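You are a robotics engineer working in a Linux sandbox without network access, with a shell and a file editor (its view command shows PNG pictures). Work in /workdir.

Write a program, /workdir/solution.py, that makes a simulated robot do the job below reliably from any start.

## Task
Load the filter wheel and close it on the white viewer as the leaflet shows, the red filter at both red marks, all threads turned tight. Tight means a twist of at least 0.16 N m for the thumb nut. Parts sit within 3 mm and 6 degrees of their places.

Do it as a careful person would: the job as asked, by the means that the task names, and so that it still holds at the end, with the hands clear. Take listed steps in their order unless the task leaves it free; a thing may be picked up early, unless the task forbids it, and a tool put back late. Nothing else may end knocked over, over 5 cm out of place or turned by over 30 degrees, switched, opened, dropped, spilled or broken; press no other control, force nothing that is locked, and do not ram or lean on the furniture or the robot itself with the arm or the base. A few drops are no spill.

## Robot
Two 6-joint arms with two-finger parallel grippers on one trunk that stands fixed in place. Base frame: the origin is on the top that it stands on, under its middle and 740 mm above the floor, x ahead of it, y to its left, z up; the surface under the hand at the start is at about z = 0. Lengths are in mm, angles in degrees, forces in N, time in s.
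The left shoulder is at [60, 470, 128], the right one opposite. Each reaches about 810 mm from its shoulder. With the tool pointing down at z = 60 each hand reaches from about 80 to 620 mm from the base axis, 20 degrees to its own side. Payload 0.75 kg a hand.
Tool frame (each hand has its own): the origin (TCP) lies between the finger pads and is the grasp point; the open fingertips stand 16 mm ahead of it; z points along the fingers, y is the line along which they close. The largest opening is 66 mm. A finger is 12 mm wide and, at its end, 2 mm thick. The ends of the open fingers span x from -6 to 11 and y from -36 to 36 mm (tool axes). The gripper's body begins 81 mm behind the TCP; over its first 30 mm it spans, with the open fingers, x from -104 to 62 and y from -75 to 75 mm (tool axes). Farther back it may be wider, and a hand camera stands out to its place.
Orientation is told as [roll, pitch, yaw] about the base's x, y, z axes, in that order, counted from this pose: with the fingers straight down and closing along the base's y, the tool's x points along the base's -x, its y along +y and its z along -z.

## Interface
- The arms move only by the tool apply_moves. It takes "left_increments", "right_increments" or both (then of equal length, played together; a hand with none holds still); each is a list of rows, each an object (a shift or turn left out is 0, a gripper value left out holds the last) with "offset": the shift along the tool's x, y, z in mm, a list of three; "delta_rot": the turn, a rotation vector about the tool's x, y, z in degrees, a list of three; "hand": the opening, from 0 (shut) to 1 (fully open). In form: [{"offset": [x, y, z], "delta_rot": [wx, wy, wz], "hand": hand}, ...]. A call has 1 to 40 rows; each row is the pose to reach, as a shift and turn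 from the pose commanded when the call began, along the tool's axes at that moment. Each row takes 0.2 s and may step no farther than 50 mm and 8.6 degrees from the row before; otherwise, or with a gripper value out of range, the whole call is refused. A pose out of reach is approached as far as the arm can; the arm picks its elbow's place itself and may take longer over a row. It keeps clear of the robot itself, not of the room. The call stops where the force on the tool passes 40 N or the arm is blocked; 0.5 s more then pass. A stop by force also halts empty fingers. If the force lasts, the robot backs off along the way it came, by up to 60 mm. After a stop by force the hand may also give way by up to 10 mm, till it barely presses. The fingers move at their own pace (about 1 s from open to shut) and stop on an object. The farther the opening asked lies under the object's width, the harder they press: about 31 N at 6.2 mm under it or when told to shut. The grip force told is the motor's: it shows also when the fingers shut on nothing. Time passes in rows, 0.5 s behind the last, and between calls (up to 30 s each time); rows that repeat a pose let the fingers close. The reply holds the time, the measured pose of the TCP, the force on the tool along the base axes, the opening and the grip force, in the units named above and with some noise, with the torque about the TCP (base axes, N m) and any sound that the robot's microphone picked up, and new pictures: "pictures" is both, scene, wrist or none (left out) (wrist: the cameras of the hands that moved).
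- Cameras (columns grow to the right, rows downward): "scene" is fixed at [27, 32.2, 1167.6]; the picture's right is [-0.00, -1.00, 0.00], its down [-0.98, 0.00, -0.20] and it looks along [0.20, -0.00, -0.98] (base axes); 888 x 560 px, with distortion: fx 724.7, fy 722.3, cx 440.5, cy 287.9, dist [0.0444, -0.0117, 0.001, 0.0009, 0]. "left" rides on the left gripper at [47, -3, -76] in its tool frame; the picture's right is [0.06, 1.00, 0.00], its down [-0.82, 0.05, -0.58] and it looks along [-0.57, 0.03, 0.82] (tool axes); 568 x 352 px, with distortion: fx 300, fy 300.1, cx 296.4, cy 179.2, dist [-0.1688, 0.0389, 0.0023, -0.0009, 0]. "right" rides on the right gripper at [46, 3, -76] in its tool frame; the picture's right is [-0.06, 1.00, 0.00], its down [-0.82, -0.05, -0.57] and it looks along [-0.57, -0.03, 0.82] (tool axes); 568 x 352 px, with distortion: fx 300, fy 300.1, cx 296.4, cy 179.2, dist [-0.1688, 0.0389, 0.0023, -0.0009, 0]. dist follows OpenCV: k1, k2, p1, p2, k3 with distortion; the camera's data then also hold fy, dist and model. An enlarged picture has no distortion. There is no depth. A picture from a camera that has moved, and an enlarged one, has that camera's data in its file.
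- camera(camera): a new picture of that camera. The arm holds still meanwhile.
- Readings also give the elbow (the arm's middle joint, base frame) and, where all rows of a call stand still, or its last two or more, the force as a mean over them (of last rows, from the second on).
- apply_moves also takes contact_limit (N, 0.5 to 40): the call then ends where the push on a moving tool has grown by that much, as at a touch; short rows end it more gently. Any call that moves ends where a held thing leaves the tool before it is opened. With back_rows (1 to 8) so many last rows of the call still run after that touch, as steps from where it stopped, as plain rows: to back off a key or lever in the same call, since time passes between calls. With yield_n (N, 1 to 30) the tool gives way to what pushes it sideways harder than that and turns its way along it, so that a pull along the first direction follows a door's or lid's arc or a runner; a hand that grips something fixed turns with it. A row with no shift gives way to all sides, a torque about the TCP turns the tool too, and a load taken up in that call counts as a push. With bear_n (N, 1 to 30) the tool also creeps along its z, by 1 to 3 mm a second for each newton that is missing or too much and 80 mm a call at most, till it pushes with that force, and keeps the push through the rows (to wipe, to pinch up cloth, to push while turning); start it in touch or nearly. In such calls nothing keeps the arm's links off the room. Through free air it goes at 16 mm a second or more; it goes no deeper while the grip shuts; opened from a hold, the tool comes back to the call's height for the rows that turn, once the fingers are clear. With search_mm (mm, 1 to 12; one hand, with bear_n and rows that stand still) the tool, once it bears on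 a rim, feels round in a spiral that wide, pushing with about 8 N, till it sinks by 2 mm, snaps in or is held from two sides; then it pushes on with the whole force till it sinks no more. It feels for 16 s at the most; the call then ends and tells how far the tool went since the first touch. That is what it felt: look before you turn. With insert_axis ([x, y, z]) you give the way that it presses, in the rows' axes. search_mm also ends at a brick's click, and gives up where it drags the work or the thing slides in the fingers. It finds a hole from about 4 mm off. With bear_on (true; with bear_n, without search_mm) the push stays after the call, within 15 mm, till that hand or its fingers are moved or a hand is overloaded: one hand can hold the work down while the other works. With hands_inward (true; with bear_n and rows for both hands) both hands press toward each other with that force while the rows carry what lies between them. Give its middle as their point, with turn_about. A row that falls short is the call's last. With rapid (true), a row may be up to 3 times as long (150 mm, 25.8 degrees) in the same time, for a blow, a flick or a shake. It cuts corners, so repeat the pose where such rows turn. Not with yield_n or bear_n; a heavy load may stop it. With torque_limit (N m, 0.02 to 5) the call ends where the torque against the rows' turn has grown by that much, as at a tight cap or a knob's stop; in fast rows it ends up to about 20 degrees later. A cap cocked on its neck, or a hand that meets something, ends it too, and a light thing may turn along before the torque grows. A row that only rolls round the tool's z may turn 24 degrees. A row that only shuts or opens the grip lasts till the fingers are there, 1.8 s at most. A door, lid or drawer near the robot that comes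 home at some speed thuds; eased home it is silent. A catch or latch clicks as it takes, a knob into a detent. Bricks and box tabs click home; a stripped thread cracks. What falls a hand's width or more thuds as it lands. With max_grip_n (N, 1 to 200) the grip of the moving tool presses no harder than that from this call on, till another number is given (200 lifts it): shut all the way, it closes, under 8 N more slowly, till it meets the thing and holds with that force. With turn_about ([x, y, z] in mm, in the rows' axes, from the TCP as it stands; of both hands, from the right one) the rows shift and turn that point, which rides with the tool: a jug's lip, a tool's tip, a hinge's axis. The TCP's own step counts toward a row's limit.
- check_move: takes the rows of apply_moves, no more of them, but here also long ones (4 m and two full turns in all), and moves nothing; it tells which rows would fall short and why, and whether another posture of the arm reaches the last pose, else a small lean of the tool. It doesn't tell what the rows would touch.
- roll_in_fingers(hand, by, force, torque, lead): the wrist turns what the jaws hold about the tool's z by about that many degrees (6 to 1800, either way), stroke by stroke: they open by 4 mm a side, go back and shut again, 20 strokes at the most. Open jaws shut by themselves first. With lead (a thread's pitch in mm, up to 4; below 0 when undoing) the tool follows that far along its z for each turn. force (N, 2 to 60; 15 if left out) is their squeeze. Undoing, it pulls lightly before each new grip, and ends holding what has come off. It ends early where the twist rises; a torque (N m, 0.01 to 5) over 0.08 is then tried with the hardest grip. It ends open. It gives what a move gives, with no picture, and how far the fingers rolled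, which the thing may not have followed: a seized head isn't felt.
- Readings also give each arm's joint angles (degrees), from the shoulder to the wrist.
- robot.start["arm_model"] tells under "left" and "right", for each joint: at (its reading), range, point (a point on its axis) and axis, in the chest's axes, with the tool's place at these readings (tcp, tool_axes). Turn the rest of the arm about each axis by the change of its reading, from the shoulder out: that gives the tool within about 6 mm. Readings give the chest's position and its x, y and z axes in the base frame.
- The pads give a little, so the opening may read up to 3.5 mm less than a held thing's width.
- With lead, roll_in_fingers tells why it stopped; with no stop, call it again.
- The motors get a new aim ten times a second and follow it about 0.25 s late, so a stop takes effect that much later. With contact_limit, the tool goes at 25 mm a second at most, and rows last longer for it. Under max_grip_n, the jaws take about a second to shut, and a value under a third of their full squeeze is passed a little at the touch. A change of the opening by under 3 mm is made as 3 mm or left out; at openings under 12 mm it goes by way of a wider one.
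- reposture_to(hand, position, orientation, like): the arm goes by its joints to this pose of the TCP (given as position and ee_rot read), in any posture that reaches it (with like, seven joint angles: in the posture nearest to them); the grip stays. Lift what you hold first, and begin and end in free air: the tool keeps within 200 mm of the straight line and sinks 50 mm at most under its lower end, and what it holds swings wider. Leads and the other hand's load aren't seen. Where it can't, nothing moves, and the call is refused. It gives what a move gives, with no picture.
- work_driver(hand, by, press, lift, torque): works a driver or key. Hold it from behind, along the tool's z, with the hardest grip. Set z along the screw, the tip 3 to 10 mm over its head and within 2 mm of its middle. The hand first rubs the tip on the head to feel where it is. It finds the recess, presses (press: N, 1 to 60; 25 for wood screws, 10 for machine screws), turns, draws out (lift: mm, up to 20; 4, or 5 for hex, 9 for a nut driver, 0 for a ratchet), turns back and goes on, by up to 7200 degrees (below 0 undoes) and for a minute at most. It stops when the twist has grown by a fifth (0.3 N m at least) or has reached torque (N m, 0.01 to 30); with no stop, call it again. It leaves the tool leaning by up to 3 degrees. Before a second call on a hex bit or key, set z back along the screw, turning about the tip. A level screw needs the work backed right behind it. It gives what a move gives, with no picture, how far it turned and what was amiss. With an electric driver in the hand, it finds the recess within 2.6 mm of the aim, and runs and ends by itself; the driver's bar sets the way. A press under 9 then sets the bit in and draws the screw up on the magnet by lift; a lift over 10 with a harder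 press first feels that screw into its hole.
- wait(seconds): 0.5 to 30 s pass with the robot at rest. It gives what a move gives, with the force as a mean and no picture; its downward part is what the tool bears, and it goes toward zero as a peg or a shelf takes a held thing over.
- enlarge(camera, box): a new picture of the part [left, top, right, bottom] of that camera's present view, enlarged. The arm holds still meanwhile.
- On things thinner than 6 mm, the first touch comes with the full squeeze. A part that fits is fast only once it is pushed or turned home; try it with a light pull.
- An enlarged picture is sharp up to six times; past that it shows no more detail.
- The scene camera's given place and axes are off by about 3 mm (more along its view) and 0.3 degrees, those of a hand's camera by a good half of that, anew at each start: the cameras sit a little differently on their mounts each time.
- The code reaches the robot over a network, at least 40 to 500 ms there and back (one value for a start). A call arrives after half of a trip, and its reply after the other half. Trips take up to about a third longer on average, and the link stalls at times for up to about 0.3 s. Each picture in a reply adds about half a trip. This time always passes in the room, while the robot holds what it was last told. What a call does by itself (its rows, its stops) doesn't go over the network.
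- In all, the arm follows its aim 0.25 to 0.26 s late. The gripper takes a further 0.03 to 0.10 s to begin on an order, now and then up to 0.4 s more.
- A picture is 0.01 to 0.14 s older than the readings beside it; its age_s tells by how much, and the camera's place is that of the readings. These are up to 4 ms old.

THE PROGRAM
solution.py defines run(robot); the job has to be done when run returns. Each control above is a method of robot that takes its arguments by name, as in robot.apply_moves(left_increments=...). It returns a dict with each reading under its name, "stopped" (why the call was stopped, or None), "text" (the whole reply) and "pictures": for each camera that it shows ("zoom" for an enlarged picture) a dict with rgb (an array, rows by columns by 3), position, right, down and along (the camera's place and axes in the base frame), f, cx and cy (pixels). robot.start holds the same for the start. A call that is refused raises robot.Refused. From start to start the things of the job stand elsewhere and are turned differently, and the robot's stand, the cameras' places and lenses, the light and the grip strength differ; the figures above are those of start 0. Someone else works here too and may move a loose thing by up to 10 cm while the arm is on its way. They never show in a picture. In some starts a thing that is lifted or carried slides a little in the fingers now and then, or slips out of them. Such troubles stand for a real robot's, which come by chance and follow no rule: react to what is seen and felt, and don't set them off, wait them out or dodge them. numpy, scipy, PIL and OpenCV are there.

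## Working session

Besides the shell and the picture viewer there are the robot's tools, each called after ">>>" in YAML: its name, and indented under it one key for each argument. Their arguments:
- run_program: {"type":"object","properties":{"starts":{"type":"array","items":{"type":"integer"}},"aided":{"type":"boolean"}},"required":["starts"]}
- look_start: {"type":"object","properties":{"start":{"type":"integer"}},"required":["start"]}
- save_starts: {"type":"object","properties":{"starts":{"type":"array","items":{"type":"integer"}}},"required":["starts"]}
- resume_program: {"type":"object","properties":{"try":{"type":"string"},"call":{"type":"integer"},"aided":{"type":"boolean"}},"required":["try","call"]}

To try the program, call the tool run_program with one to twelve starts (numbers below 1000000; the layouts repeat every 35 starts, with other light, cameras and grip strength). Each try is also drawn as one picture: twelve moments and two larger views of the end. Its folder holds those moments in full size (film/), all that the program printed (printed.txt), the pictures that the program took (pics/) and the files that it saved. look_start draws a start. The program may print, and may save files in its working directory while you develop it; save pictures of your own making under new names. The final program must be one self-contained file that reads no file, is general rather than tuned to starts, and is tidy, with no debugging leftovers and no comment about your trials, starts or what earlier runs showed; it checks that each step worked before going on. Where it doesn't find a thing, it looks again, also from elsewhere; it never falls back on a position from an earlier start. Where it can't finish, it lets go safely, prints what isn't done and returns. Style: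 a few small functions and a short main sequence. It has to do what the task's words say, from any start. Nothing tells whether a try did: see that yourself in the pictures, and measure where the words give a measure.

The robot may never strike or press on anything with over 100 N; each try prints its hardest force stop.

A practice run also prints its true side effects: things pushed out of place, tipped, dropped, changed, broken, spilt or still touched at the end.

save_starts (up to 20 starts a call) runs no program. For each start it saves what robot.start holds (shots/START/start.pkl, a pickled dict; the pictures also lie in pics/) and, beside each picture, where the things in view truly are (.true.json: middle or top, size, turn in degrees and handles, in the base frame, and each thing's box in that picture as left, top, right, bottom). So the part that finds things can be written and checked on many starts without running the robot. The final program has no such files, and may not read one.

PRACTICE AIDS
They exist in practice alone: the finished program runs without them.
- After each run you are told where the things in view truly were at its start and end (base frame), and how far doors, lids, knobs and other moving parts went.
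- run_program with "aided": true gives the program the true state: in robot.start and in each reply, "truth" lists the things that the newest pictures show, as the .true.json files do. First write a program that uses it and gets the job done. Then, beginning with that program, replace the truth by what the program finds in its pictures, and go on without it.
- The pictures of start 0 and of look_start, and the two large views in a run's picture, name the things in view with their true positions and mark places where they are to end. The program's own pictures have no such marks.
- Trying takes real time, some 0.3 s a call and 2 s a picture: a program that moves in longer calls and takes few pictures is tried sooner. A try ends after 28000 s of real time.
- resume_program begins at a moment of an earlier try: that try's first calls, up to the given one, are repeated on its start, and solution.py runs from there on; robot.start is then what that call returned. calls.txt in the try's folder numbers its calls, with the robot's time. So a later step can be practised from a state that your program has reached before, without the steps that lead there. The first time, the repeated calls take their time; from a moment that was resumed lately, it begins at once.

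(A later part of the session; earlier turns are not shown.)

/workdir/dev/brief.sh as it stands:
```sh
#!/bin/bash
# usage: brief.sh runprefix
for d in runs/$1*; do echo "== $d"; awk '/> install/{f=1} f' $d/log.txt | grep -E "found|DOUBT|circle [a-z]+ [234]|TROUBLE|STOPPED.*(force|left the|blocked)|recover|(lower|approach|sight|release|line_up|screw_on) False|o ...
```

>>> run_program:
  starts: [132,133,134,135,136,137,138,139,140,141,142,143]

```text
start 132: the program ran to its end; ended at 691 s after 402 calls; force stops 0; side effects: none; picture: runs/041_start132/film.png
truly, at the start (base frame, mm): filter viewer middle [321.0, 77.0, 44.0], turned -87.0 degrees; filter wheel middle [226.0, 296.0, 15.0], turned 117.0 degrees; red filter middle [277.0, -424.0, 8.0], turned 32.0 degrees; yellow filter middle [278.0, 518.0, 8.0], turned 55.0 degrees; blue filter middle [410.0, 533.0, 8.0], turned 49.0 degrees; orange filter middle [512.0, -404.0, 8.0], turned 163.0 degrees; green filter middle [136.0, -148.0, 8.0], turned 100.0 degrees; purple filter middle [253.0, -348.0, 8.0], turned 114.0 degrees; wheel cover middle [329.0, -142.0, 8.0], turned -12.0 degrees; thumb nut middle [478.0, 356.0, 9.0], turned -86.0 degrees; leaflet middle [552.0, 100.0, 133.0], turned -86.0 degrees
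truly, at the end (base frame, mm): filter viewer middle [321.0, 77.0, 44.0], turned -87.0 degrees; filter wheel middle [321.0, 77.0, 57.0], turned -86.0 degrees; red filter middle [269.0, 74.0, 53.0], turned 81.0 degrees; yellow filter middle [299.0, 31.0, 53.0], turned -78.0 degrees; blue filter middle [350.0, 35.0, 53.0], turned -20.0 degrees; orange filter middle [373.0, 81.0, 53.0], turned -148.0 degrees; green filter middle [344.0, 124.0, 53.0], turned 5.0 degrees; purple filter middle [292.0, 120.0, 53.0], turned -87.0 degrees; wheel cover middle [321.0, 78.0, 68.0], turned -26.0 degrees; thumb nut middle [321.0, 77.0, 86.0], turned -67.0 degrees; large lens cell middle [340.0, -860.0, 10.0], turned -90.0 degrees; aperture ring middle [220.0, -880.0, 9.0], turned -90.0 degrees

start 133: the program ran to its end; ended at 618 s after 347 calls; force stops 0; side effects: none; picture: runs/041_start133/film.png
truly, at the start (base frame, mm): filter viewer middle [338.0, 4.0, 44.0], turned -113.0 degrees; filter wheel middle [407.0, 234.0, 15.0], turned 14.0 degrees; red filter middle [210.0, -521.0, 8.0], turned 49.0 degrees; yellow filter middle [221.0, 301.0, 8.0], turned -69.0 degrees; blue filter middle [422.0, 443.0, 8.0], turned 33.0 degrees; orange filter middle [299.0, -512.0, 8.0], turned -28.0 degrees; green filter middle [161.0, -66.0, 8.0], turned -101.0 degrees; purple filter middle [219.0, -340.0, 8.0], turned -26.0 degrees; wheel cover middle [437.0, -349.0, 8.0], turned -134.0 degrees; thumb nut middle [353.0, 382.0, 9.0], turned 112.0 degrees; leaflet middle [614.0, 0.0, 133.0], turned -90.0 degrees
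truly, at the end (base frame, mm): filter viewer middle [338.0, 4.0, 44.0], turned -113.0 degrees; filter wheel middle [338.0, 3.0, 57.0], turned -113.0 degrees; red filter middle [290.0, 24.0, 53.0], turned -176.0 degrees; yellow filter middle [297.0, -28.0, 53.0], turned -34.0 degrees; blue filter middle [344.0, -48.0, 53.0], turned -28.0 degrees; orange filter middle [386.0, -17.0, 53.0], turned -1.0 degrees; green filter middle [379.0, 34.0, 53.0], turned -177.0 degrees; purple filter middle [332.0, 55.0, 53.0], turned 23.0 degrees; wheel cover middle [338.0, 3.0, 68.0], turned -113.0 degrees; thumb nut middle [338.0, 4.0, 86.0], turned 51.0 degrees

start 134: the program ran to its end; ended at 1727 s after 980 calls; force stops 0; side effects: none; picture: runs/041_start134/film.png
truly, at the start (base frame, mm): filter viewer middle [402.0, 35.0, 44.0], turned -92.0 degrees; filter wheel middle [156.0, 279.0, 15.0], turned 107.0 degrees; red filter middle [179.0, -345.0, 8.0], turned -107.0 degrees; yellow filter middle [349.0, 325.0, 8.0], turned -127.0 degrees; blue filter middle [488.0, 422.0, 8.0], turned 97.0 degrees; orange filter middle [339.0, -373.0, 8.0], turned 80.0 degrees; green filter middle [178.0, 30.0, 8.0], turned 109.0 degrees; purple filter middle [122.0, -90.0, 8.0], turned -176.0 degrees; wheel cover middle [378.0, -202.0, 8.0], turned 9.0 degrees; thumb nut middle [248.0, 49.0, 9.0], turned 165.0 degrees; leaflet middle [614.0, 50.0, 133.0], turned -90.0 degrees
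truly, at the end (base frame, mm): filter viewer middle [402.0, 35.0, 44.0], turned -92.0 degrees; filter wheel middle [402.0, 35.0, 57.0], turned -92.0 degrees; red filter middle [351.0, 37.0, 53.0], turned 87.0 degrees; yellow filter middle [375.0, -9.0, 53.0], turned -167.0 degrees; blue filter middle [427.0, -10.0, 53.0], turned 50.0 degrees; orange filter middle [454.0, 34.0, 53.0], turned 98.0 degrees; green filter middle [429.0, 79.0, 53.0], turned -172.0 degrees; purple filter middle [377.0, 81.0, 53.0], turned 109.0 degrees; wheel cover middle [403.0, 36.0, 68.0], turned 28.0 degrees; thumb nut middle [356.0, 302.0, 9.0], turned -138.0 degrees; aperture ring middle [270.0, -880.0, 9.0], turned -90.0 degrees; large lens cell middle [390.0, -860.0, 10.0], turned -90.0 degrees
Stopped, as the nut could not be put in its place. Not done: the thumb nut tight

start 135: the program ran to its end; ended at 718 s after 413 calls; force stops 0; side effects: none; picture: runs/041_start135/film.png
truly, at the start (base frame, mm): filter viewer middle [352.0, -19.0, 44.0], turned 81.0 degrees; filter wheel middle [383.0, 199.0, 15.0], turned -81.0 degrees; red filter middle [247.0, -430.0, 8.0], turned -142.0 degrees; yellow filter middle [240.0, 276.0, 8.0], turned -104.0 degrees; blue filter middle [319.0, 392.0, 8.0], turned -161.0 degrees; orange filter middle [453.0, -477.0, 8.0], turned -128.0 degrees; green filter middle [256.0, -169.0, 8.0], turned -157.0 degrees; purple filter middle [162.0, -243.0, 8.0], turned 18.0 degrees; wheel cover middle [381.0, -311.0, 8.0], turned -96.0 degrees; thumb nut middle [233.0, 340.0, 9.0], turned -11.0 degrees; leaflet middle [589.0, -84.0, 133.0], turned -90.0 degrees
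truly, at the end (base frame, mm): filter viewer middle [352.0, -19.0, 44.0], turned 81.0 degrees; filter wheel middle [352.0, -19.0, 57.0], turned 81.0 degrees; red filter middle [403.0, -27.0, 53.0], turned -126.0 degrees; yellow filter middle [385.0, 22.0, 53.0], turned -151.0 degrees; blue filter middle [333.0, 30.0, 53.0], turned 154.0 degrees; orange filter middle [301.0, -10.0, 53.0], turned -103.0 degrees; green filter middle [319.0, -59.0, 53.0], turned -159.0 degrees; purple filter middle [370.0, -67.0, 53.0], turned 9.0 degrees; wheel cover middle [352.0, -18.0, 68.0], turned -39.0 degrees; thumb nut middle [352.0, -19.0, 86.0], turned -25.0 degrees

start 136: the program ran to its end; ended at 546 s after 369 calls; force stops 0; side effects: none; picture: runs/041_start136/film.png
truly, at the start (base frame, mm): filter viewer middle [284.0, 51.0, 44.0], turned 7.0 degrees; filter wheel middle [307.0, 247.0, 15.0], turned -91.0 degrees; red filter middle [193.0, -347.0, 8.0], turned 94.0 degrees; yellow filter middle [13.0, 207.0, 8.0], turned -158.0 degrees; blue filter middle [169.0, 325.0, 8.0], turned 99.0 degrees; orange filter middle [261.0, -406.0, 8.0], turned 174.0 degrees; green filter middle [117.0, -103.0, 8.0], turned -14.0 degrees; purple filter middle [127.0, -232.0, 8.0], turned -167.0 degrees; wheel cover middle [297.0, -174.0, 8.0], turned -6.0 degrees; thumb nut middle [422.0, 400.0, 9.0], turned 145.0 degrees; leaflet middle [539.0, -12.0, 133.0], turned -89.0 degrees
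truly, at the end (base frame, mm): filter viewer middle [284.0, 51.0, 44.0], turned 7.0 degrees; filter wheel middle [285.0, 51.0, 57.0], turned 8.0 degrees; red filter middle [292.0, 0.0, 53.0], turned 98.0 degrees; yellow filter middle [333.0, 32.0, 53.0], turned -53.0 degrees; blue filter middle [325.0, 83.0, 53.0], turned 69.0 degrees; orange filter middle [277.0, 103.0, 53.0], turned -14.0 degrees; green filter middle [236.0, 70.0, 53.0], turned -61.0 degrees; purple filter middle [244.0, 19.0, 53.0], turned 126.0 degrees; wheel cover middle [285.0, 51.0, 68.0], turned 8.0 degrees; thumb nut middle [284.0, 51.0, 86.0], turned 103.0 degrees

start 137: the program ran to its end; ended at 600 s after 355 calls; force stops 0; side effects: none; picture: runs/041_start137/film.png
truly, at the start (base frame, mm): filter viewer middle [326.0, -43.0, 44.0], turned 120.0 degrees; filter wheel middle [375.0, 194.0, 15.0], turned 162.0 degrees; red filter middle [241.0, -457.0, 8.0], turned 21.0 degrees; yellow filter middle [130.0, 213.0, 8.0], turned -36.0 degrees; blue filter middle [343.0, 444.0, 8.0], turned 5.0 degrees; orange filter middle [454.0, -490.0, 8.0], turned -38.0 degrees; green filter middle [161.0, -183.0, 8.0], turned 16.0 degrees; purple filter middle [148.0, -263.0, 8.0], turned -149.0 degrees; wheel cover middle [338.0, -323.0, 8.0], turned -92.0 degrees; thumb nut middle [97.0, 37.0, 9.0], turned 9.0 degrees; leaflet middle [601.0, -103.0, 133.0], turned -89.0 degrees
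truly, at the end (base frame, mm): filter viewer middle [279.0, 2.0, 44.0], turned 117.0 degrees; filter wheel middle [279.0, 2.0, 57.0], turned 118.0 degrees; red filter middle [325.0, 26.0, 53.0], turned 77.0 degrees; yellow filter middle [281.0, 54.0, 53.0], turned 62.0 degrees; blue filter middle [235.0, 30.0, 53.0], turned -40.0 degrees; orange filter middle [233.0, -22.0, 53.0], turned 18.0 degrees; green filter middle [277.0, -50.0, 53.0], turned -37.0 degrees; purple filter middle [323.0, -26.0, 53.0], turned -120.0 degrees; wheel cover middle [279.0, 2.0, 68.0], turned -63.0 degrees; thumb nut middle [279.0, 2.0, 86.0], turned 110.0 degrees

start 138: the program ran to its end; ended at 731 s after 407 calls; force stops 0; side effects: none; picture: runs/041_start138/film.png
truly, at the start (base frame, mm): filter viewer middle [373.0, -9.0, 44.0], turned 89.0 degrees; filter wheel middle [271.0, 224.0, 15.0], turned -86.0 degrees; red filter middle [273.0, -466.0, 8.0], turned -19.0 degrees; yellow filter middle [136.0, 342.0, 8.0], turned 43.0 degrees; blue filter middle [474.0, 273.0, 8.0], turned -166.0 degrees; orange filter middle [539.0, -436.0, 8.0], turned -38.0 degrees; green filter middle [155.0, -169.0, 8.0], turned -8.0 degrees; purple filter middle [234.0, -330.0, 8.0], turned -125.0 degrees; wheel cover middle [404.0, -212.0, 8.0], turned 176.0 degrees; thumb nut middle [466.0, 145.0, 9.0], turned -15.0 degrees; leaflet middle [614.0, -50.0, 133.0], turned -90.0 degrees
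truly, at the end (base frame, mm): filter viewer middle [373.0, -9.0, 44.0], turned 89.0 degrees; filter wheel middle [373.0, -9.0, 57.0], turned 89.0 degrees; red filter middle [425.0, -9.0, 53.0], turned 0.0 degrees; yellow filter middle [400.0, 36.0, 53.0], turned 107.0 degrees; blue filter middle [348.0, 37.0, 53.0], turned 166.0 degrees; orange filter middle [322.0, -8.0, 53.0], turned -6.0 degrees; green filter middle [347.0, -54.0, 53.0], turned -78.0 degrees; purple filter middle [399.0, -54.0, 53.0], turned -99.0 degrees; wheel cover middle [374.0, -8.0, 68.0], turned -151.0 degrees; thumb nut middle [373.0, -9.0, 86.0], turned -123.0 degrees

start 139: the program ran to its end; ended at 543 s after 400 calls; force stops 0; side effects: none; picture: runs/041_start139/film.png
truly, at the start (base frame, mm): filter viewer middle [351.0, -35.0, 44.0], turned 102.0 degrees; filter wheel middle [343.0, 186.0, 15.0], turned -165.0 degrees; red filter middle [260.0, -479.0, 8.0], turned 79.0 degrees; yellow filter middle [109.0, 292.0, 8.0], turned -29.0 degrees; blue filter middle [185.0, 271.0, 8.0], turned 175.0 degrees; orange filter middle [324.0, -486.0, 8.0], turned 13.0 degrees; green filter middle [140.0, -70.0, 8.0], turned 145.0 degrees; purple filter middle [256.0, -362.0, 8.0], turned -142.0 degrees; wheel cover middle [394.0, -305.0, 8.0], turned -103.0 degrees; thumb nut middle [211.0, 172.0, 9.0], turned -101.0 degrees; light switch rocker middle [735.0, 600.0, 403.0], turned to 7.0 degrees (shut -7.0, open 7.0)
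truly, at the end (base frame, mm): filter viewer middle [351.0, -35.0, 44.0], turned 102.0 degrees; filter wheel middle [351.0, -36.0, 57.0], turned 102.0 degrees; red filter middle [402.0, -24.0, 53.0], turned 83.0 degrees; yellow filter middle [367.0, 14.0, 53.0], turned -62.0 degrees; blue filter middle [316.0, 3.0, 53.0], turned 179.0 degrees; orange filter middle [301.0, -46.0, 53.0], turned 54.0 degrees; green filter middle [336.0, -85.0, 53.0], turned 11.0 degrees; purple filter middle [387.0, -74.0, 53.0], turned -85.0 degrees; wheel cover middle [351.0, -36.0, 68.0], turned -79.0 degrees; thumb nut middle [351.0, -35.0, 86.0], turned -140.0 degrees
truly, parts that move: light switch rocker turns from -7 (shut) to 7 (open) degrees: 7 at the start, 7 to 7 on the way, 7 at the end

start 140: the program ran to its end; ended at 606 s after 422 calls; force stops 0; side effects: none; picture: runs/041_start140/film.png
truly, at the start (base frame, mm): filter viewer middle [326.0, 8.0, 44.0], turned -80.0 degrees; filter wheel middle [310.0, 292.0, 15.0], turned -167.0 degrees; red filter middle [190.0, -374.0, 8.0], turned 99.0 degrees; yellow filter middle [199.0, 488.0, 8.0], turned 144.0 degrees; blue filter middle [492.0, 466.0, 8.0], turned 153.0 degrees; orange filter middle [283.0, -437.0, 8.0], turned 3.0 degrees; green filter middle [241.0, -189.0, 8.0], turned -147.0 degrees; purple filter middle [69.0, -227.0, 8.0], turned 26.0 degrees; wheel cover middle [400.0, -238.0, 8.0], turned -68.0 degrees; thumb nut middle [472.0, 99.0, 9.0], turned 164.0 degrees; leaflet middle [614.0, 50.0, 133.0], turned -90.0 degrees
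truly, at the end (base frame, mm): filter viewer middle [326.0, 8.0, 44.0], turned -80.0 degrees; filter wheel middle [326.0, 8.0, 57.0], turned -80.0 degrees; red filter middle [276.0, -1.0, 53.0], turned 119.0 degrees; yellow filter middle [309.0, -41.0, 53.0], turned -135.0 degrees; blue filter middle [360.0, -32.0, 53.0], turned 96.0 degrees; orange filter middle [378.0, 17.0, 53.0], turned 54.0 degrees; green filter middle [344.0, 57.0, 53.0], turned -145.0 degrees; purple filter middle [293.0, 48.0, 53.0], turned -37.0 degrees; wheel cover middle [327.0, 8.0, 68.0], turned -20.0 degrees; thumb nut middle [326.0, 8.0, 86.0], turned -83.0 degrees; aperture ring middle [270.0, -880.0, 9.0], turned -90.0 degrees; large lens cell middle [390.0, -860.0, 10.0], turned -90.0 degrees

start 141: the program ran to its end; ended at 755 s after 404 calls; force stops 0; side effects: none; picture: runs/041_start141/film.png
truly, at the start (base frame, mm): filter viewer middle [377.0, -48.0, 44.0], turned 121.0 degrees; filter wheel middle [356.0, 241.0, 15.0], turned -110.0 degrees; red filter middle [227.0, -416.0, 8.0], turned -169.0 degrees; yellow filter middle [120.0, 249.0, 8.0], turned -6.0 degrees; blue filter middle [398.0, 461.0, 8.0], turned 18.0 degrees; orange filter middle [380.0, -481.0, 8.0], turned 12.0 degrees; green filter middle [58.0, -80.0, 8.0], turned -168.0 degrees; purple filter middle [172.0, -287.0, 8.0], turned 2.0 degrees; wheel cover middle [383.0, -323.0, 8.0], turned -85.0 degrees; thumb nut middle [224.0, -213.0, 9.0], turned 164.0 degrees; leaflet middle [614.0, -50.0, 133.0], turned -90.0 degrees
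truly, at the end (base frame, mm): filter viewer middle [377.0, -48.0, 44.0], turned 121.0 degrees; filter wheel middle [377.0, -48.0, 57.0], turned 121.0 degrees; red filter middle [422.0, -21.0, 53.0], turned -4.0 degrees; yellow filter middle [376.0, 4.0, 53.0], turned -7.0 degrees; blue filter middle [332.0, -23.0, 53.0], turned -48.0 degrees; orange filter middle [333.0, -74.0, 53.0], turned 46.0 degrees; green filter middle [379.0, -100.0, 53.0], turned 65.0 degrees; purple filter middle [423.0, -73.0, 53.0], turned 42.0 degrees; wheel cover middle [378.0, -47.0, 68.0], turned -59.0 degrees; thumb nut middle [377.0, -48.0, 86.0], turned 166.0 degrees

start 142: the program ran to its end; ended at 569 s after 385 calls; force stops 0; side effects: none; picture: runs/041_start142/film.png
truly, at the start (base frame, mm): filter viewer middle [332.0, 2.0, 44.0], turned -82.0 degrees; filter wheel middle [302.0, 215.0, 15.0], turned 164.0 degrees; red filter middle [428.0, -476.0, 8.0], turned -153.0 degrees; yellow filter middle [164.0, 342.0, 8.0], turned -151.0 degrees; blue filter middle [258.0, 376.0, 8.0], turned 83.0 degrees; orange filter middle [590.0, -326.0, 8.0], turned 143.0 degrees; green filter middle [189.0, -126.0, 8.0], turned 79.0 degrees; purple filter middle [157.0, -220.0, 8.0], turned -132.0 degrees; wheel cover middle [398.0, -256.0, 8.0], turned 160.0 degrees; thumb nut middle [444.0, 239.0, 9.0], turned -173.0 degrees; leaflet middle [614.0, 0.0, 133.0], turned -90.0 degrees
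truly, at the end (base frame, mm): filter viewer middle [332.0, 2.0, 44.0], turned -82.0 degrees; filter wheel middle [333.0, 2.0, 57.0], turned -82.0 degrees; red filter middle [281.0, -5.0, 53.0], turned -115.0 degrees; yellow filter middle [313.0, -46.0, 53.0], turned 89.0 degrees; blue filter middle [365.0, -39.0, 53.0], turned 59.0 degrees; orange filter middle [384.0, 10.0, 53.0], turned -173.0 degrees; green filter middle [352.0, 51.0, 53.0], turned 28.0 degrees; purple filter middle [301.0, 43.0, 53.0], turned -157.0 degrees; wheel cover middle [333.0, 3.0, 68.0], turned -142.0 degrees; thumb nut middle [332.0, 2.0, 86.0], turned 126.0 degrees

start 143: the program ran to its end; ended at 563 s after 380 calls; force stops 0; side effects: none; picture: runs/041_start143/film.png
truly, at the start (base frame, mm): filter viewer middle [287.0, 33.0, 44.0], turned -171.0 degrees; filter wheel middle [360.0, 278.0, 15.0], turned 74.0 degrees; red filter middle [168.0, -357.0, 8.0], turned 127.0 degrees; yellow filter middle [249.0, 418.0, 8.0], turned -95.0 degrees; blue filter middle [366.0, 427.0, 8.0], turned 155.0 degrees; orange filter middle [364.0, -367.0, 8.0], turned -129.0 degrees; green filter middle [152.0, -119.0, 8.0], turned -77.0 degrees; purple filter middle [66.0, -216.0, 8.0], turned 27.0 degrees; wheel cover middle [363.0, -189.0, 8.0], turned 72.0 degrees; thumb nut middle [428.0, 79.0, 9.0], turned 77.0 degrees; leaflet middle [604.0, 42.0, 133.0], turned -88.0 degrees
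truly, at the end (base frame, mm): filter viewer middle [287.0, 33.0, 44.0], turned -171.0 degrees; filter wheel middle [287.0, 33.0, 57.0], turned -171.0 degrees; red filter middle [279.0, 84.0, 53.0], turned 13.0 degrees; yellow filter middle [239.0, 52.0, 53.0], turned -143.0 degrees; blue filter middle [247.0, 1.0, 53.0], turned 69.0 degrees; orange filter middle [295.0, -18.0, 53.0], turned -45.0 degrees; green filter middle [335.0, 14.0, 53.0], turned -120.0 degrees; purple filter middle [328.0, 66.0, 53.0], turned -58.0 degrees; wheel cover middle [288.0, 33.0, 68.0], turned 129.0 degrees; thumb nut middle [287.0, 33.0, 86.0], turned 68.0 degrees; large lens cell middle [390.0, -860.0, 10.0], turned -90.0 degrees; aperture ring middle [270.0, -880.0, 9.0], turned -90.0 degrees
```

```bash
cd /workdir; dev/brief.sh 041 70 14; grep -c reaches runs/041*/log.txt | paste -sd' '
```

```text
== runs/041_start132
87 c47 circle wheel 2|186 c121 circle yellow 2|424 c276 circle cover 2|435 c284 > waystation nut|465 c290 v101 found nut [529.4 371.4 -0. ] 1|468 c291 < approach False
-0.2 -0.5 -0.5 1.2 2.3 1.3 -1.4 0.0 1.1 1.1 0.9
== runs/041_start133

-0.2 0.5 1.2 -0.1 -1.8 -3.5 -1.3 0.1 -0.0 -0.0 -0.1
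== runs/041_start134
348 c245 > waystation nut|366 c247 < sight False|388 c269 v118 found nut [253.2 47.1 0. ] 0|431 c294 > waystation nut|554 c358 TROUBLE the nut cannot be brought to its place|554 c358 > recover nut|555 c359 > waystation nut|762 c470 TROUBLE the nut could not be picked up|762 c470 > recover nut|762 c470 > waystation nut|959 c573 TROUBLE the nut could not be picked up|959 c573 > recover nut|959 c573 > waystation nut|1162 c681 TROUBLE the nut could not be picked up
-0.3 0.7 0.5 0.6 -0.1 -0.8 0.8 0.8 0.6 0.6
== runs/041_start135
458 c299 > waystation nut
0.1 0.5 2.4 1.3 0.4 -0.0 -1.0 -0.1 1.7 0.0 -0.2
== runs/041_start136
114 c66 circle wheel 2|153 c106 > waystation yellow
0.2 3.9 2.5 -0.7 3.0 0.8 0.9 0.9 0.8 0.8 0.6
== runs/041_start137
52 c12 < sight False|60 c15 v11 found viewer [282. 4.5 -0.1] 27|379 c261 > waystation nut
-0.2 -1.8 -0.7 -2.5 -1.4 -0.5 0.7 0.7 0.2 0.2 0.3
== runs/041_start138
241 c127 STOPPED stopped in row 18 (right hand): the held thing left t|241 c127 TROUBLE a move was stopped: stopped in row 18 (right hand): t|241 c127 > recover red|250 c130 v56 found red [391.1 -47.4 52. ] 47 on wheel tilt 4|474 c291 > waystation nut
-0.6 -0.9 -8.8 -11.3 -12.9 -12.9 -13.9 -0.2 0.0 0.0 -0.1
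== runs/041_start139
77 c49 circle wheel 2|80 c51 circle wheel 3|316 c273 circle cover 2|337 c296 > waystation nut
0.1 -2.0 -2.9 0.9 -0.4 -4.2 -5.6 0.4 -2.5 -0.3 -0.4
== runs/041_start140
135 c92 > waystation yellow|216 c144 v53 found red [ 213.6 -421.9 0.1] -2|218 c145 < approach False|293 c213 TROUBLE the green cannot be brought to its place|293 c213 > recover green|294 c214 > waystation green|400 c310 circle cover 2
0.5 1.3 -0.6 -0.4 2.6 1.5 0.2 0.2 0.3 0.3 0.1
== runs/041_start141
173 c66 circle wheel 2|177 c68 circle wheel 3
-0.2 -0.5 0.8 3.4 5.0 2.3 3.3 0.2 0.4 0.4 0.6
== runs/041_start142
112 c64 circle wheel 2
-0.4 -0.4 -2.5 -0.7 -0.5 0.4 1.6 0.0 0.7 0.7 0.6
== runs/041_start143
83 c53 circle wheel 2
0.4 -2.4 -2.8 -6.7 -4.9 -4.3 -6.6 -0.3 0.8 0.8 0.6
runs/041_start132/log.txt:0 runs/041_start133/log.txt:0 runs/041_start134/log.txt:0 runs/041_start135/log.txt:0 runs/041_start136/log.txt:0 runs/041_start137/log.txt:0 runs/041_start138/log.txt:0 runs/041_start139/log.txt:0 runs/041_start140/log.txt:0 runs/041_start141/log.txt:0 runs/041_start142/log.txt:0 runs/041_start143/log.txt:0
```

```bash
cd /workdir; awk '$1>=340 && $1<=620' runs/041_start134/log.txt | grep -vE " mv " | sed -E 's/ +/ /g' | grep -vE "v[0-9]+ (cov|lea|whe|vie)" | cut -c1-150 | head -70
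```

```text
340 c237 < [-0.2 -0.3 11. -0.1 0.9 -0.1] over 20.5
340 c237 > lower cover wheel
342 c239 misfit cover [0.1 7.9] [-0.1 0.1 3.7 0.2 -3.1 0.1]
343 c241 misfit cover [0.5 0.7] [ 0.5 -0. -0.2 0.3 0.6 0.1]
343 c241 < lower True
343 c241 > release cover wheel
343 c241 > let_go right cover
348 c245 < release True
348 c245 > seated cover wheel
348 c245 misfit cover [0.5 0.1] [ -0.4 -0.4 -0.1 0.1 0. -119.9]
348 c245 < seated True
348 c245 wheelyaw 0.6
348 c245 > turn_to_mark cover viewer
348 c245 wheelyaw 0.6
348 c245 > install nut viewer
348 c245 > screw_on nut viewer
348 c245 > waystation nut
348 c245 > sight right nut
366 c247 v99 nut 0.00/0/w0.00/b4 [ 0. 0. 0. 0. -0. 0.] | nut 0.00/0/w0.00/b5 [ 0. 0. 0. 0. -0. 0.] | nut 0.00/0/w0.00/b7 [ 0. 0. -0. -0. 0. 0.]
366 c247 < sight False
371 c249 v100 
371 c250 v101 
371 c251 v102 
371 c252 v103 
371 c253 v104 
371 c254 v105 
371 c255 v106 
371 c256 v107 
371 c257 v108 
383 c259 v109 
383 c260 v110 
388 c262 v111 
388 c263 v112 
388 c264 v113 
388 c265 v114 
388 c266 v115 
388 c267 v116 
388 c268 v117 
388 c269 v118 found nut [253.2 47.1 0. ] 0
388 c269 > sight right nut
405 c272 v119 nut 0.90/0/w0.80/b3 [ 0.7 0.4 0.4 0. -0. -1.6] | cov 0.95/0/w0.21/b2 [ 0.1 0.1 -0.2 0.2 0. -0. ] | whe 1.00/0/w0.06/b1 [ 0.1 0.2 -0.1 -0
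405 c272 < sight True
405 c272 > approach right nut
407 c275 v120 nut 0.90/1/w0.75/b3 [ 0.3 0.1 0.4 -0.1 0.1 -2.1] | whe 1.00/0/w0.04/b2 [-0. -0. 0. 0. -0. 0.] | vie 0.95/2/w0.09/b1 [-0. -0.3 0.1 0.1 0.
409 c277 settle 2 [ 1. 0.7 3.9 -0.1 0.3 0. ]
410 c279 v121 nut 0.92/1/w0.74/b3 [ 0. 0.1 0.6 -0.1 0.1 3.1] | vie 0.94/1/w0.09/b1 [-0.1 -0.2 0.1 -0. 0.1 -0.2]
415 c284 settle 5 [ 0.6 0.4 -2.2 0.1 0.3 -0. ]
415 c284 < approach True
415 c284 > pick_up right nut
415 c284 > clasp right nut
417 c285 width 28.5 q [ 69.6 54.2 50.9 1.2 70.5 -24.8]
418 c287 v122 nut 0.92/1/w0.55/b5 [-0.2 1. -0.1 -0.6 0.4 0. ] | whe 1.00/3/w0.04/b2 [ 0.3 0.4 -0.6 -0.1 0.2 -0. ] | vie 0.98/1/w0.10/b1 [-0.1 -0. -0.1
420 c288 > put_aside nut
420 c288 > carry nut
426 c290 > release nut
426 c290 > let_go right nut
431 c294 v123 nut 0.90/0/w0.79/b3 [-0.3 0.2 0.8 -0.7 0.2 0. ]
431 c294 < release True
431 c294 > waystation nut
431 c294 > sight right nut
448 c296 v124 nut 0.93/0/w0.82/b4 [ 0.3 -0.3 0.2 -0. -0. -0. ]
448 c296 < sight True
448 c296 > approach right nut
450 c299 v125 nut 0.91/0/w0.76/b3 [ 0. 0.2 0.3 -0.1 0. -0. ]
450 c299 settle 0 [ 0.1 -0.8 -0.9 0.2 0.2 -0.1]
452 c301 v126 nut 0.83/0/w0.67/b3 [-0. -0.7 -0.1 -0. 0. 0. ]
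452 c301 settle 0 [-0.1 0.6 0.3 -0.1 0.1 0.5]
452 c301 < approach True
452 c301 > pick_up right nut
452 c301 > clasp right nut
```

```bash
cd /workdir && awk '$1>=285 && $1<=296' runs/041_start140/log.txt | grep -vE " mv " | sed -E 's/ +/ /g' | cut -c1-150 | head -14
```

```text
285 c205 settle 1 [-0. -0.3 1.9 0.2 -0.5 -0.3]
286 c207 v75 gre 0.98/0/w0.98/b3 [-0. 0. 0. 0. 0. 0.] | cov 0.98/0/w0.06/b1 [-0. -0.1 0.1 0. -0. -0. ] | whe 0.94/1/w0.12/b1 | vie 0.65/1/w0.12/b1
288 c209 settle 2 [-0.3 0.1 1.4 -0.1 0.2 0. ]
288 c209 < approach True
288 c209 > pick_up right green
288 c209 > clasp right green
289 c210 width 38.9 q [ 57.5 15.4 117.5 -0.1 37. -0.9]
290 c212 v76 gre 1.00/0/w0.79/b5 [ 0.3 -0.4 0. 0.2 -0. -0. ] | cov 0.99/1/w0.13/b1 [ 0.1 -0.2 0.4 0.1 -0. -0. ] | whe 0.65/0/w0.08/b1 | whe 0.72/0/w0.
293 c213 > carry green wheel
293 c213 TROUBLE the green cannot be brought to its place
293 c213 > recover green
294 c214 > waystation green
294 c214 > put_aside green
294 c214 > carry green
```

```bash
cd /workdir && ls && wc -l src/* && cat src/g_plan.py
```

```text
__pycache__
build.sh
dev
pics
runs
shots
solution.py
src
start0
tmp
wip
   64 src/a_geom.py
  109 src/b_shapes.py
   99 src/c_belief.py
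  130 src/d_arm.py
  169 src/e_view.py
  172 src/f_world.py
  139 src/g_plan.py
  147 src/h_job.py
  423 src/i_steps.py
  104 src/z_debug.py
 1556 total


# ------------------------------------------------------------------ planning

@dataclass
class Handling:
    height: float        # of the fingertips over the part's bottom
    width: float         # between the fingers
    grip_step: int       # turn between the ways to grip it
    seat_step: int       # turn between the ways it fits
    entry: float         # height over its seat at which it meets its guide
    home: float          # height over its seat under which it is safely in
    play: float = 3.5    # how far beside its seat it may seem to be when it is in
    lead: float = 0      # length of the guide's thin end, over the entry
    most_tilt: int = 30  # of the hand that sets it in
    leeway: float = 11   # by how much the fingers open to let it go
    offset: float = 0    # of its axis from the tool's, which a part that is to be turned must not have


HANDLING = dict(wheel=Handling(14, 28, 60, 360, 33, 6, lead=12), cover=Handling(7, 44, 10, 60, 11, 5, leeway=20),
                nut=Handling(8.5, 30, 10, 10, 2.5, 1.4, play=1.4, most_tilt=0, leeway=30),
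                **{colour: Handling(6.5, 40, 10, 10, 5, 3.5, offset=PAD) for colour in HUES})
CARRY = 108          # height of the fingertips, or of a held part's bottom, that clears the viewer's post
# Corners of a hand's body in the tool frame: of the fingers' rail, the camera, the block opposite and the wrist.
BODY = [(22, 78, -57), (-22, 78, -57), (22, 45, -57), (62, 16, -62), (62, 16, -90), (-85, 23, -81), (-104, 23, -110),
        (35, 35, -120), (-35, 35, -120), (35, 35, -180), (-35, 35, -180)]
# Points of a hand, and how far the robot keeps them from the foot of its arm.
KEPT_OFF = np.array([[0, 0, -128, 205], [0, 33, -57, 170], [0, -33, -57, 170]])
STEEPEST = 50        # tilt of a hand, which keeps its camera off the table
TOO_COSTLY = 25


@dataclass
class Way:
    cost: float
    arm: Arm
    grip: np.ndarray     # the tool's pose in the part's frame


def grip_pose(how, yaw, tilt):
    """The tool's pose in a part's frame; tilt leans the fingertips toward the direction yaw.

    A leaning finger grips nearer to its lower corner, which keeps that corner off the ground.
    """
    offset = np.interp(tilt, (0, 30, 45), (how.offset, PAD + 3.5, PAD + 6.5))
    return pose(z=how.height, rz=yaw) @ pose(ry=-tilt) @ DOWN @ pose(-offset, z=-TIP)


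def raised(tool, rise):
    return pose(z=rise) @ tool


def headroom(tool):
    return np.maximum(CARRY + 20 - tool[..., 2, 3], 25)


def hovering(tool):
    """The pose straight above a tool pose at which the hand is clear of everything."""
    return raised(tool, headroom(tool))


def overlook(tool):
    """A pose above a tool pose, and so far back that the camera sees what the fingers are going to."""
    rise = headroom(tool)
    back = 30 + rise * tool[..., 2, 0] / np.minimum(tool[..., 2, 2], -.5)
    return pose(-back * tool[..., 1, 1], back * tool[..., 0, 1], rise) @ tool


def hand_points(width):
    """Points on the hand in the tool frame, and the room that each should have."""
    fingers = finger(width, (0, 8, 20, 35, 60))[1::2]
    half, wanted = np.vstack([fingers, BODY]), np.r_[1 + .2 * (TIP - fingers[:, 2]), np.full(len(BODY), 12)]
    return np.vstack([half, half * [1, -1, 1]]), np.tile(wanted, 2)


def room(world, X, but=()):
    """How far the points X are from the camera's stand, the arms' feet and the things."""
    def from_block(P, half, radius, top):
        return np.maximum(radial((abs(P[..., :2]) - half).clip(0)) - radius, P[..., 2] - top)

    gaps = [from_block(X, 0, 52, 70), from_block(X, 0, 32, 900)]
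    for arm in world.arms:
        gaps += [from_block(X - arm.base, 0, 105, -105), from_block(X - arm.base, 0, 55, 40)]
    for thing in world.known():
        if thing not in but and not thing.held():
            P = apply(inv(thing.frame()), X)
            gaps += [from_block(P, *block) for block in thing.shape.blocks]
            if thing.shape is LEAFLET:
                gaps.append(np.max([.5 * P[..., 2] - .87 * P[..., 0], abs(P[..., 1]) - 210, P[..., 2] - 265], 0) - 8)
    return np.min(gaps, 0)


def costs_at(world, arm, thing, tool):
    """Costs of holding a thing with the tool at these poses, and of coming from above; endless if out of reach."""
    tools = np.array([tool, hovering(tool), overlook(tool)])
    q = arm.aim(tools)
    points, wanted = hand_points(HANDLING[thing.name].width + 12)
    gap = (room(world, apply(tools, points), but=[thing]) - wanted).min(-1)
    foot = (norm(apply(arm.forward(q), KEPT_OFF[:, :3]) - arm.base * [1, 1, 0], axis=-1) - KEPT_OFF[:, 3]).min(-1)
    spare = (np.minimum(q - LOWEST[arm.side], HIGHEST[arm.side] - q) * [3, 1, 1, 1, 1, 1]).min(-1)
    costs = (2 * np.exp(-gap / 2) + 20 * np.exp(-foot / 6) + 6 * np.exp(-spare / 12)
             + (q[..., 5] / 120) ** 2 + (q[..., 3] / 40) ** 2 + (6 * tools[..., 2, 1]) ** 2)
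    for balked in arm.balked:
        costs += 15 * np.exp(-(((q - balked) / [10, 10, 15, 25, 15, 30]) ** 2).sum(-1))
    upright = -tools[..., 2, 2] > np.cos(np.radians(STEEPEST + 5))
    return np.where(upright & (spare > 0), costs, np.inf).max(0)


def plan(world, thing, start, seat, most_tilt=STEEPEST, arms=None):
    """The best way to take a thing from the pose start to the pose seat."""
    how = HANDLING[thing.name]
    yaws, turns = np.arange(0, 36, how.grip_step // 10), np.arange(0, 36, how.seat_step // 10)
    tilts, ways = np.arange(0, most_tilt + 1, 5)[:, None], []
    grips = grip_pose(how, np.arange(36) * 10, tilts)
    for arm in arms or world.arms:
        take, leave = (costs_at(world, arm, thing, frame @ grips) for frame in (start, seat))
        costs = take[:, yaws] + leave[:, (yaws[:, None] + turns) % 36].min(-1) + (tilts / 15) ** 2
        ways.append(Way(costs.min(), arm, grips[:, yaws].reshape(-1, 4, 4)[costs.argmin()]))
    return min(ways, key=lambda way: way.cost)


def best_turn(world, thing, seat):
    """The cost of setting a held thing in a seat, and the turn in it that suits the arm best."""
    turns = pose(rz=np.arange(0, 360, HANDLING[thing.name].seat_step))
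    costs = costs_at(world, thing.parent, thing, seat @ turns @ inv(thing.local()))
    return costs.min(), turns[costs.argmin()]


def waystation(world, thing, seat):
    """A free place on the table where a thing can be set down to be gripped anew for its seat."""
    def cost(place):
        there = best_turn(world, thing, place)[0] if thing.held() else plan(world, thing, thing.frame(), place).cost
        return there + min(plan(world, thing, place, seat, HANDLING[thing.name].most_tilt).cost, 1000)

    spots = np.mgrid[120:480:60, -420:421:60, 0:1].reshape(3, -1).T
    gaps = room(world, spots, but=[thing])
    spots = spots[gaps >= min(thing.shape.radius + 25, gaps.max())]
    turns = (0, 90, -90) if thing.shape is WHEEL else (0,)
    return min((pose(*spot, rz=heading(seat) + turn) for spot in spots for turn in turns), key=cost)
```

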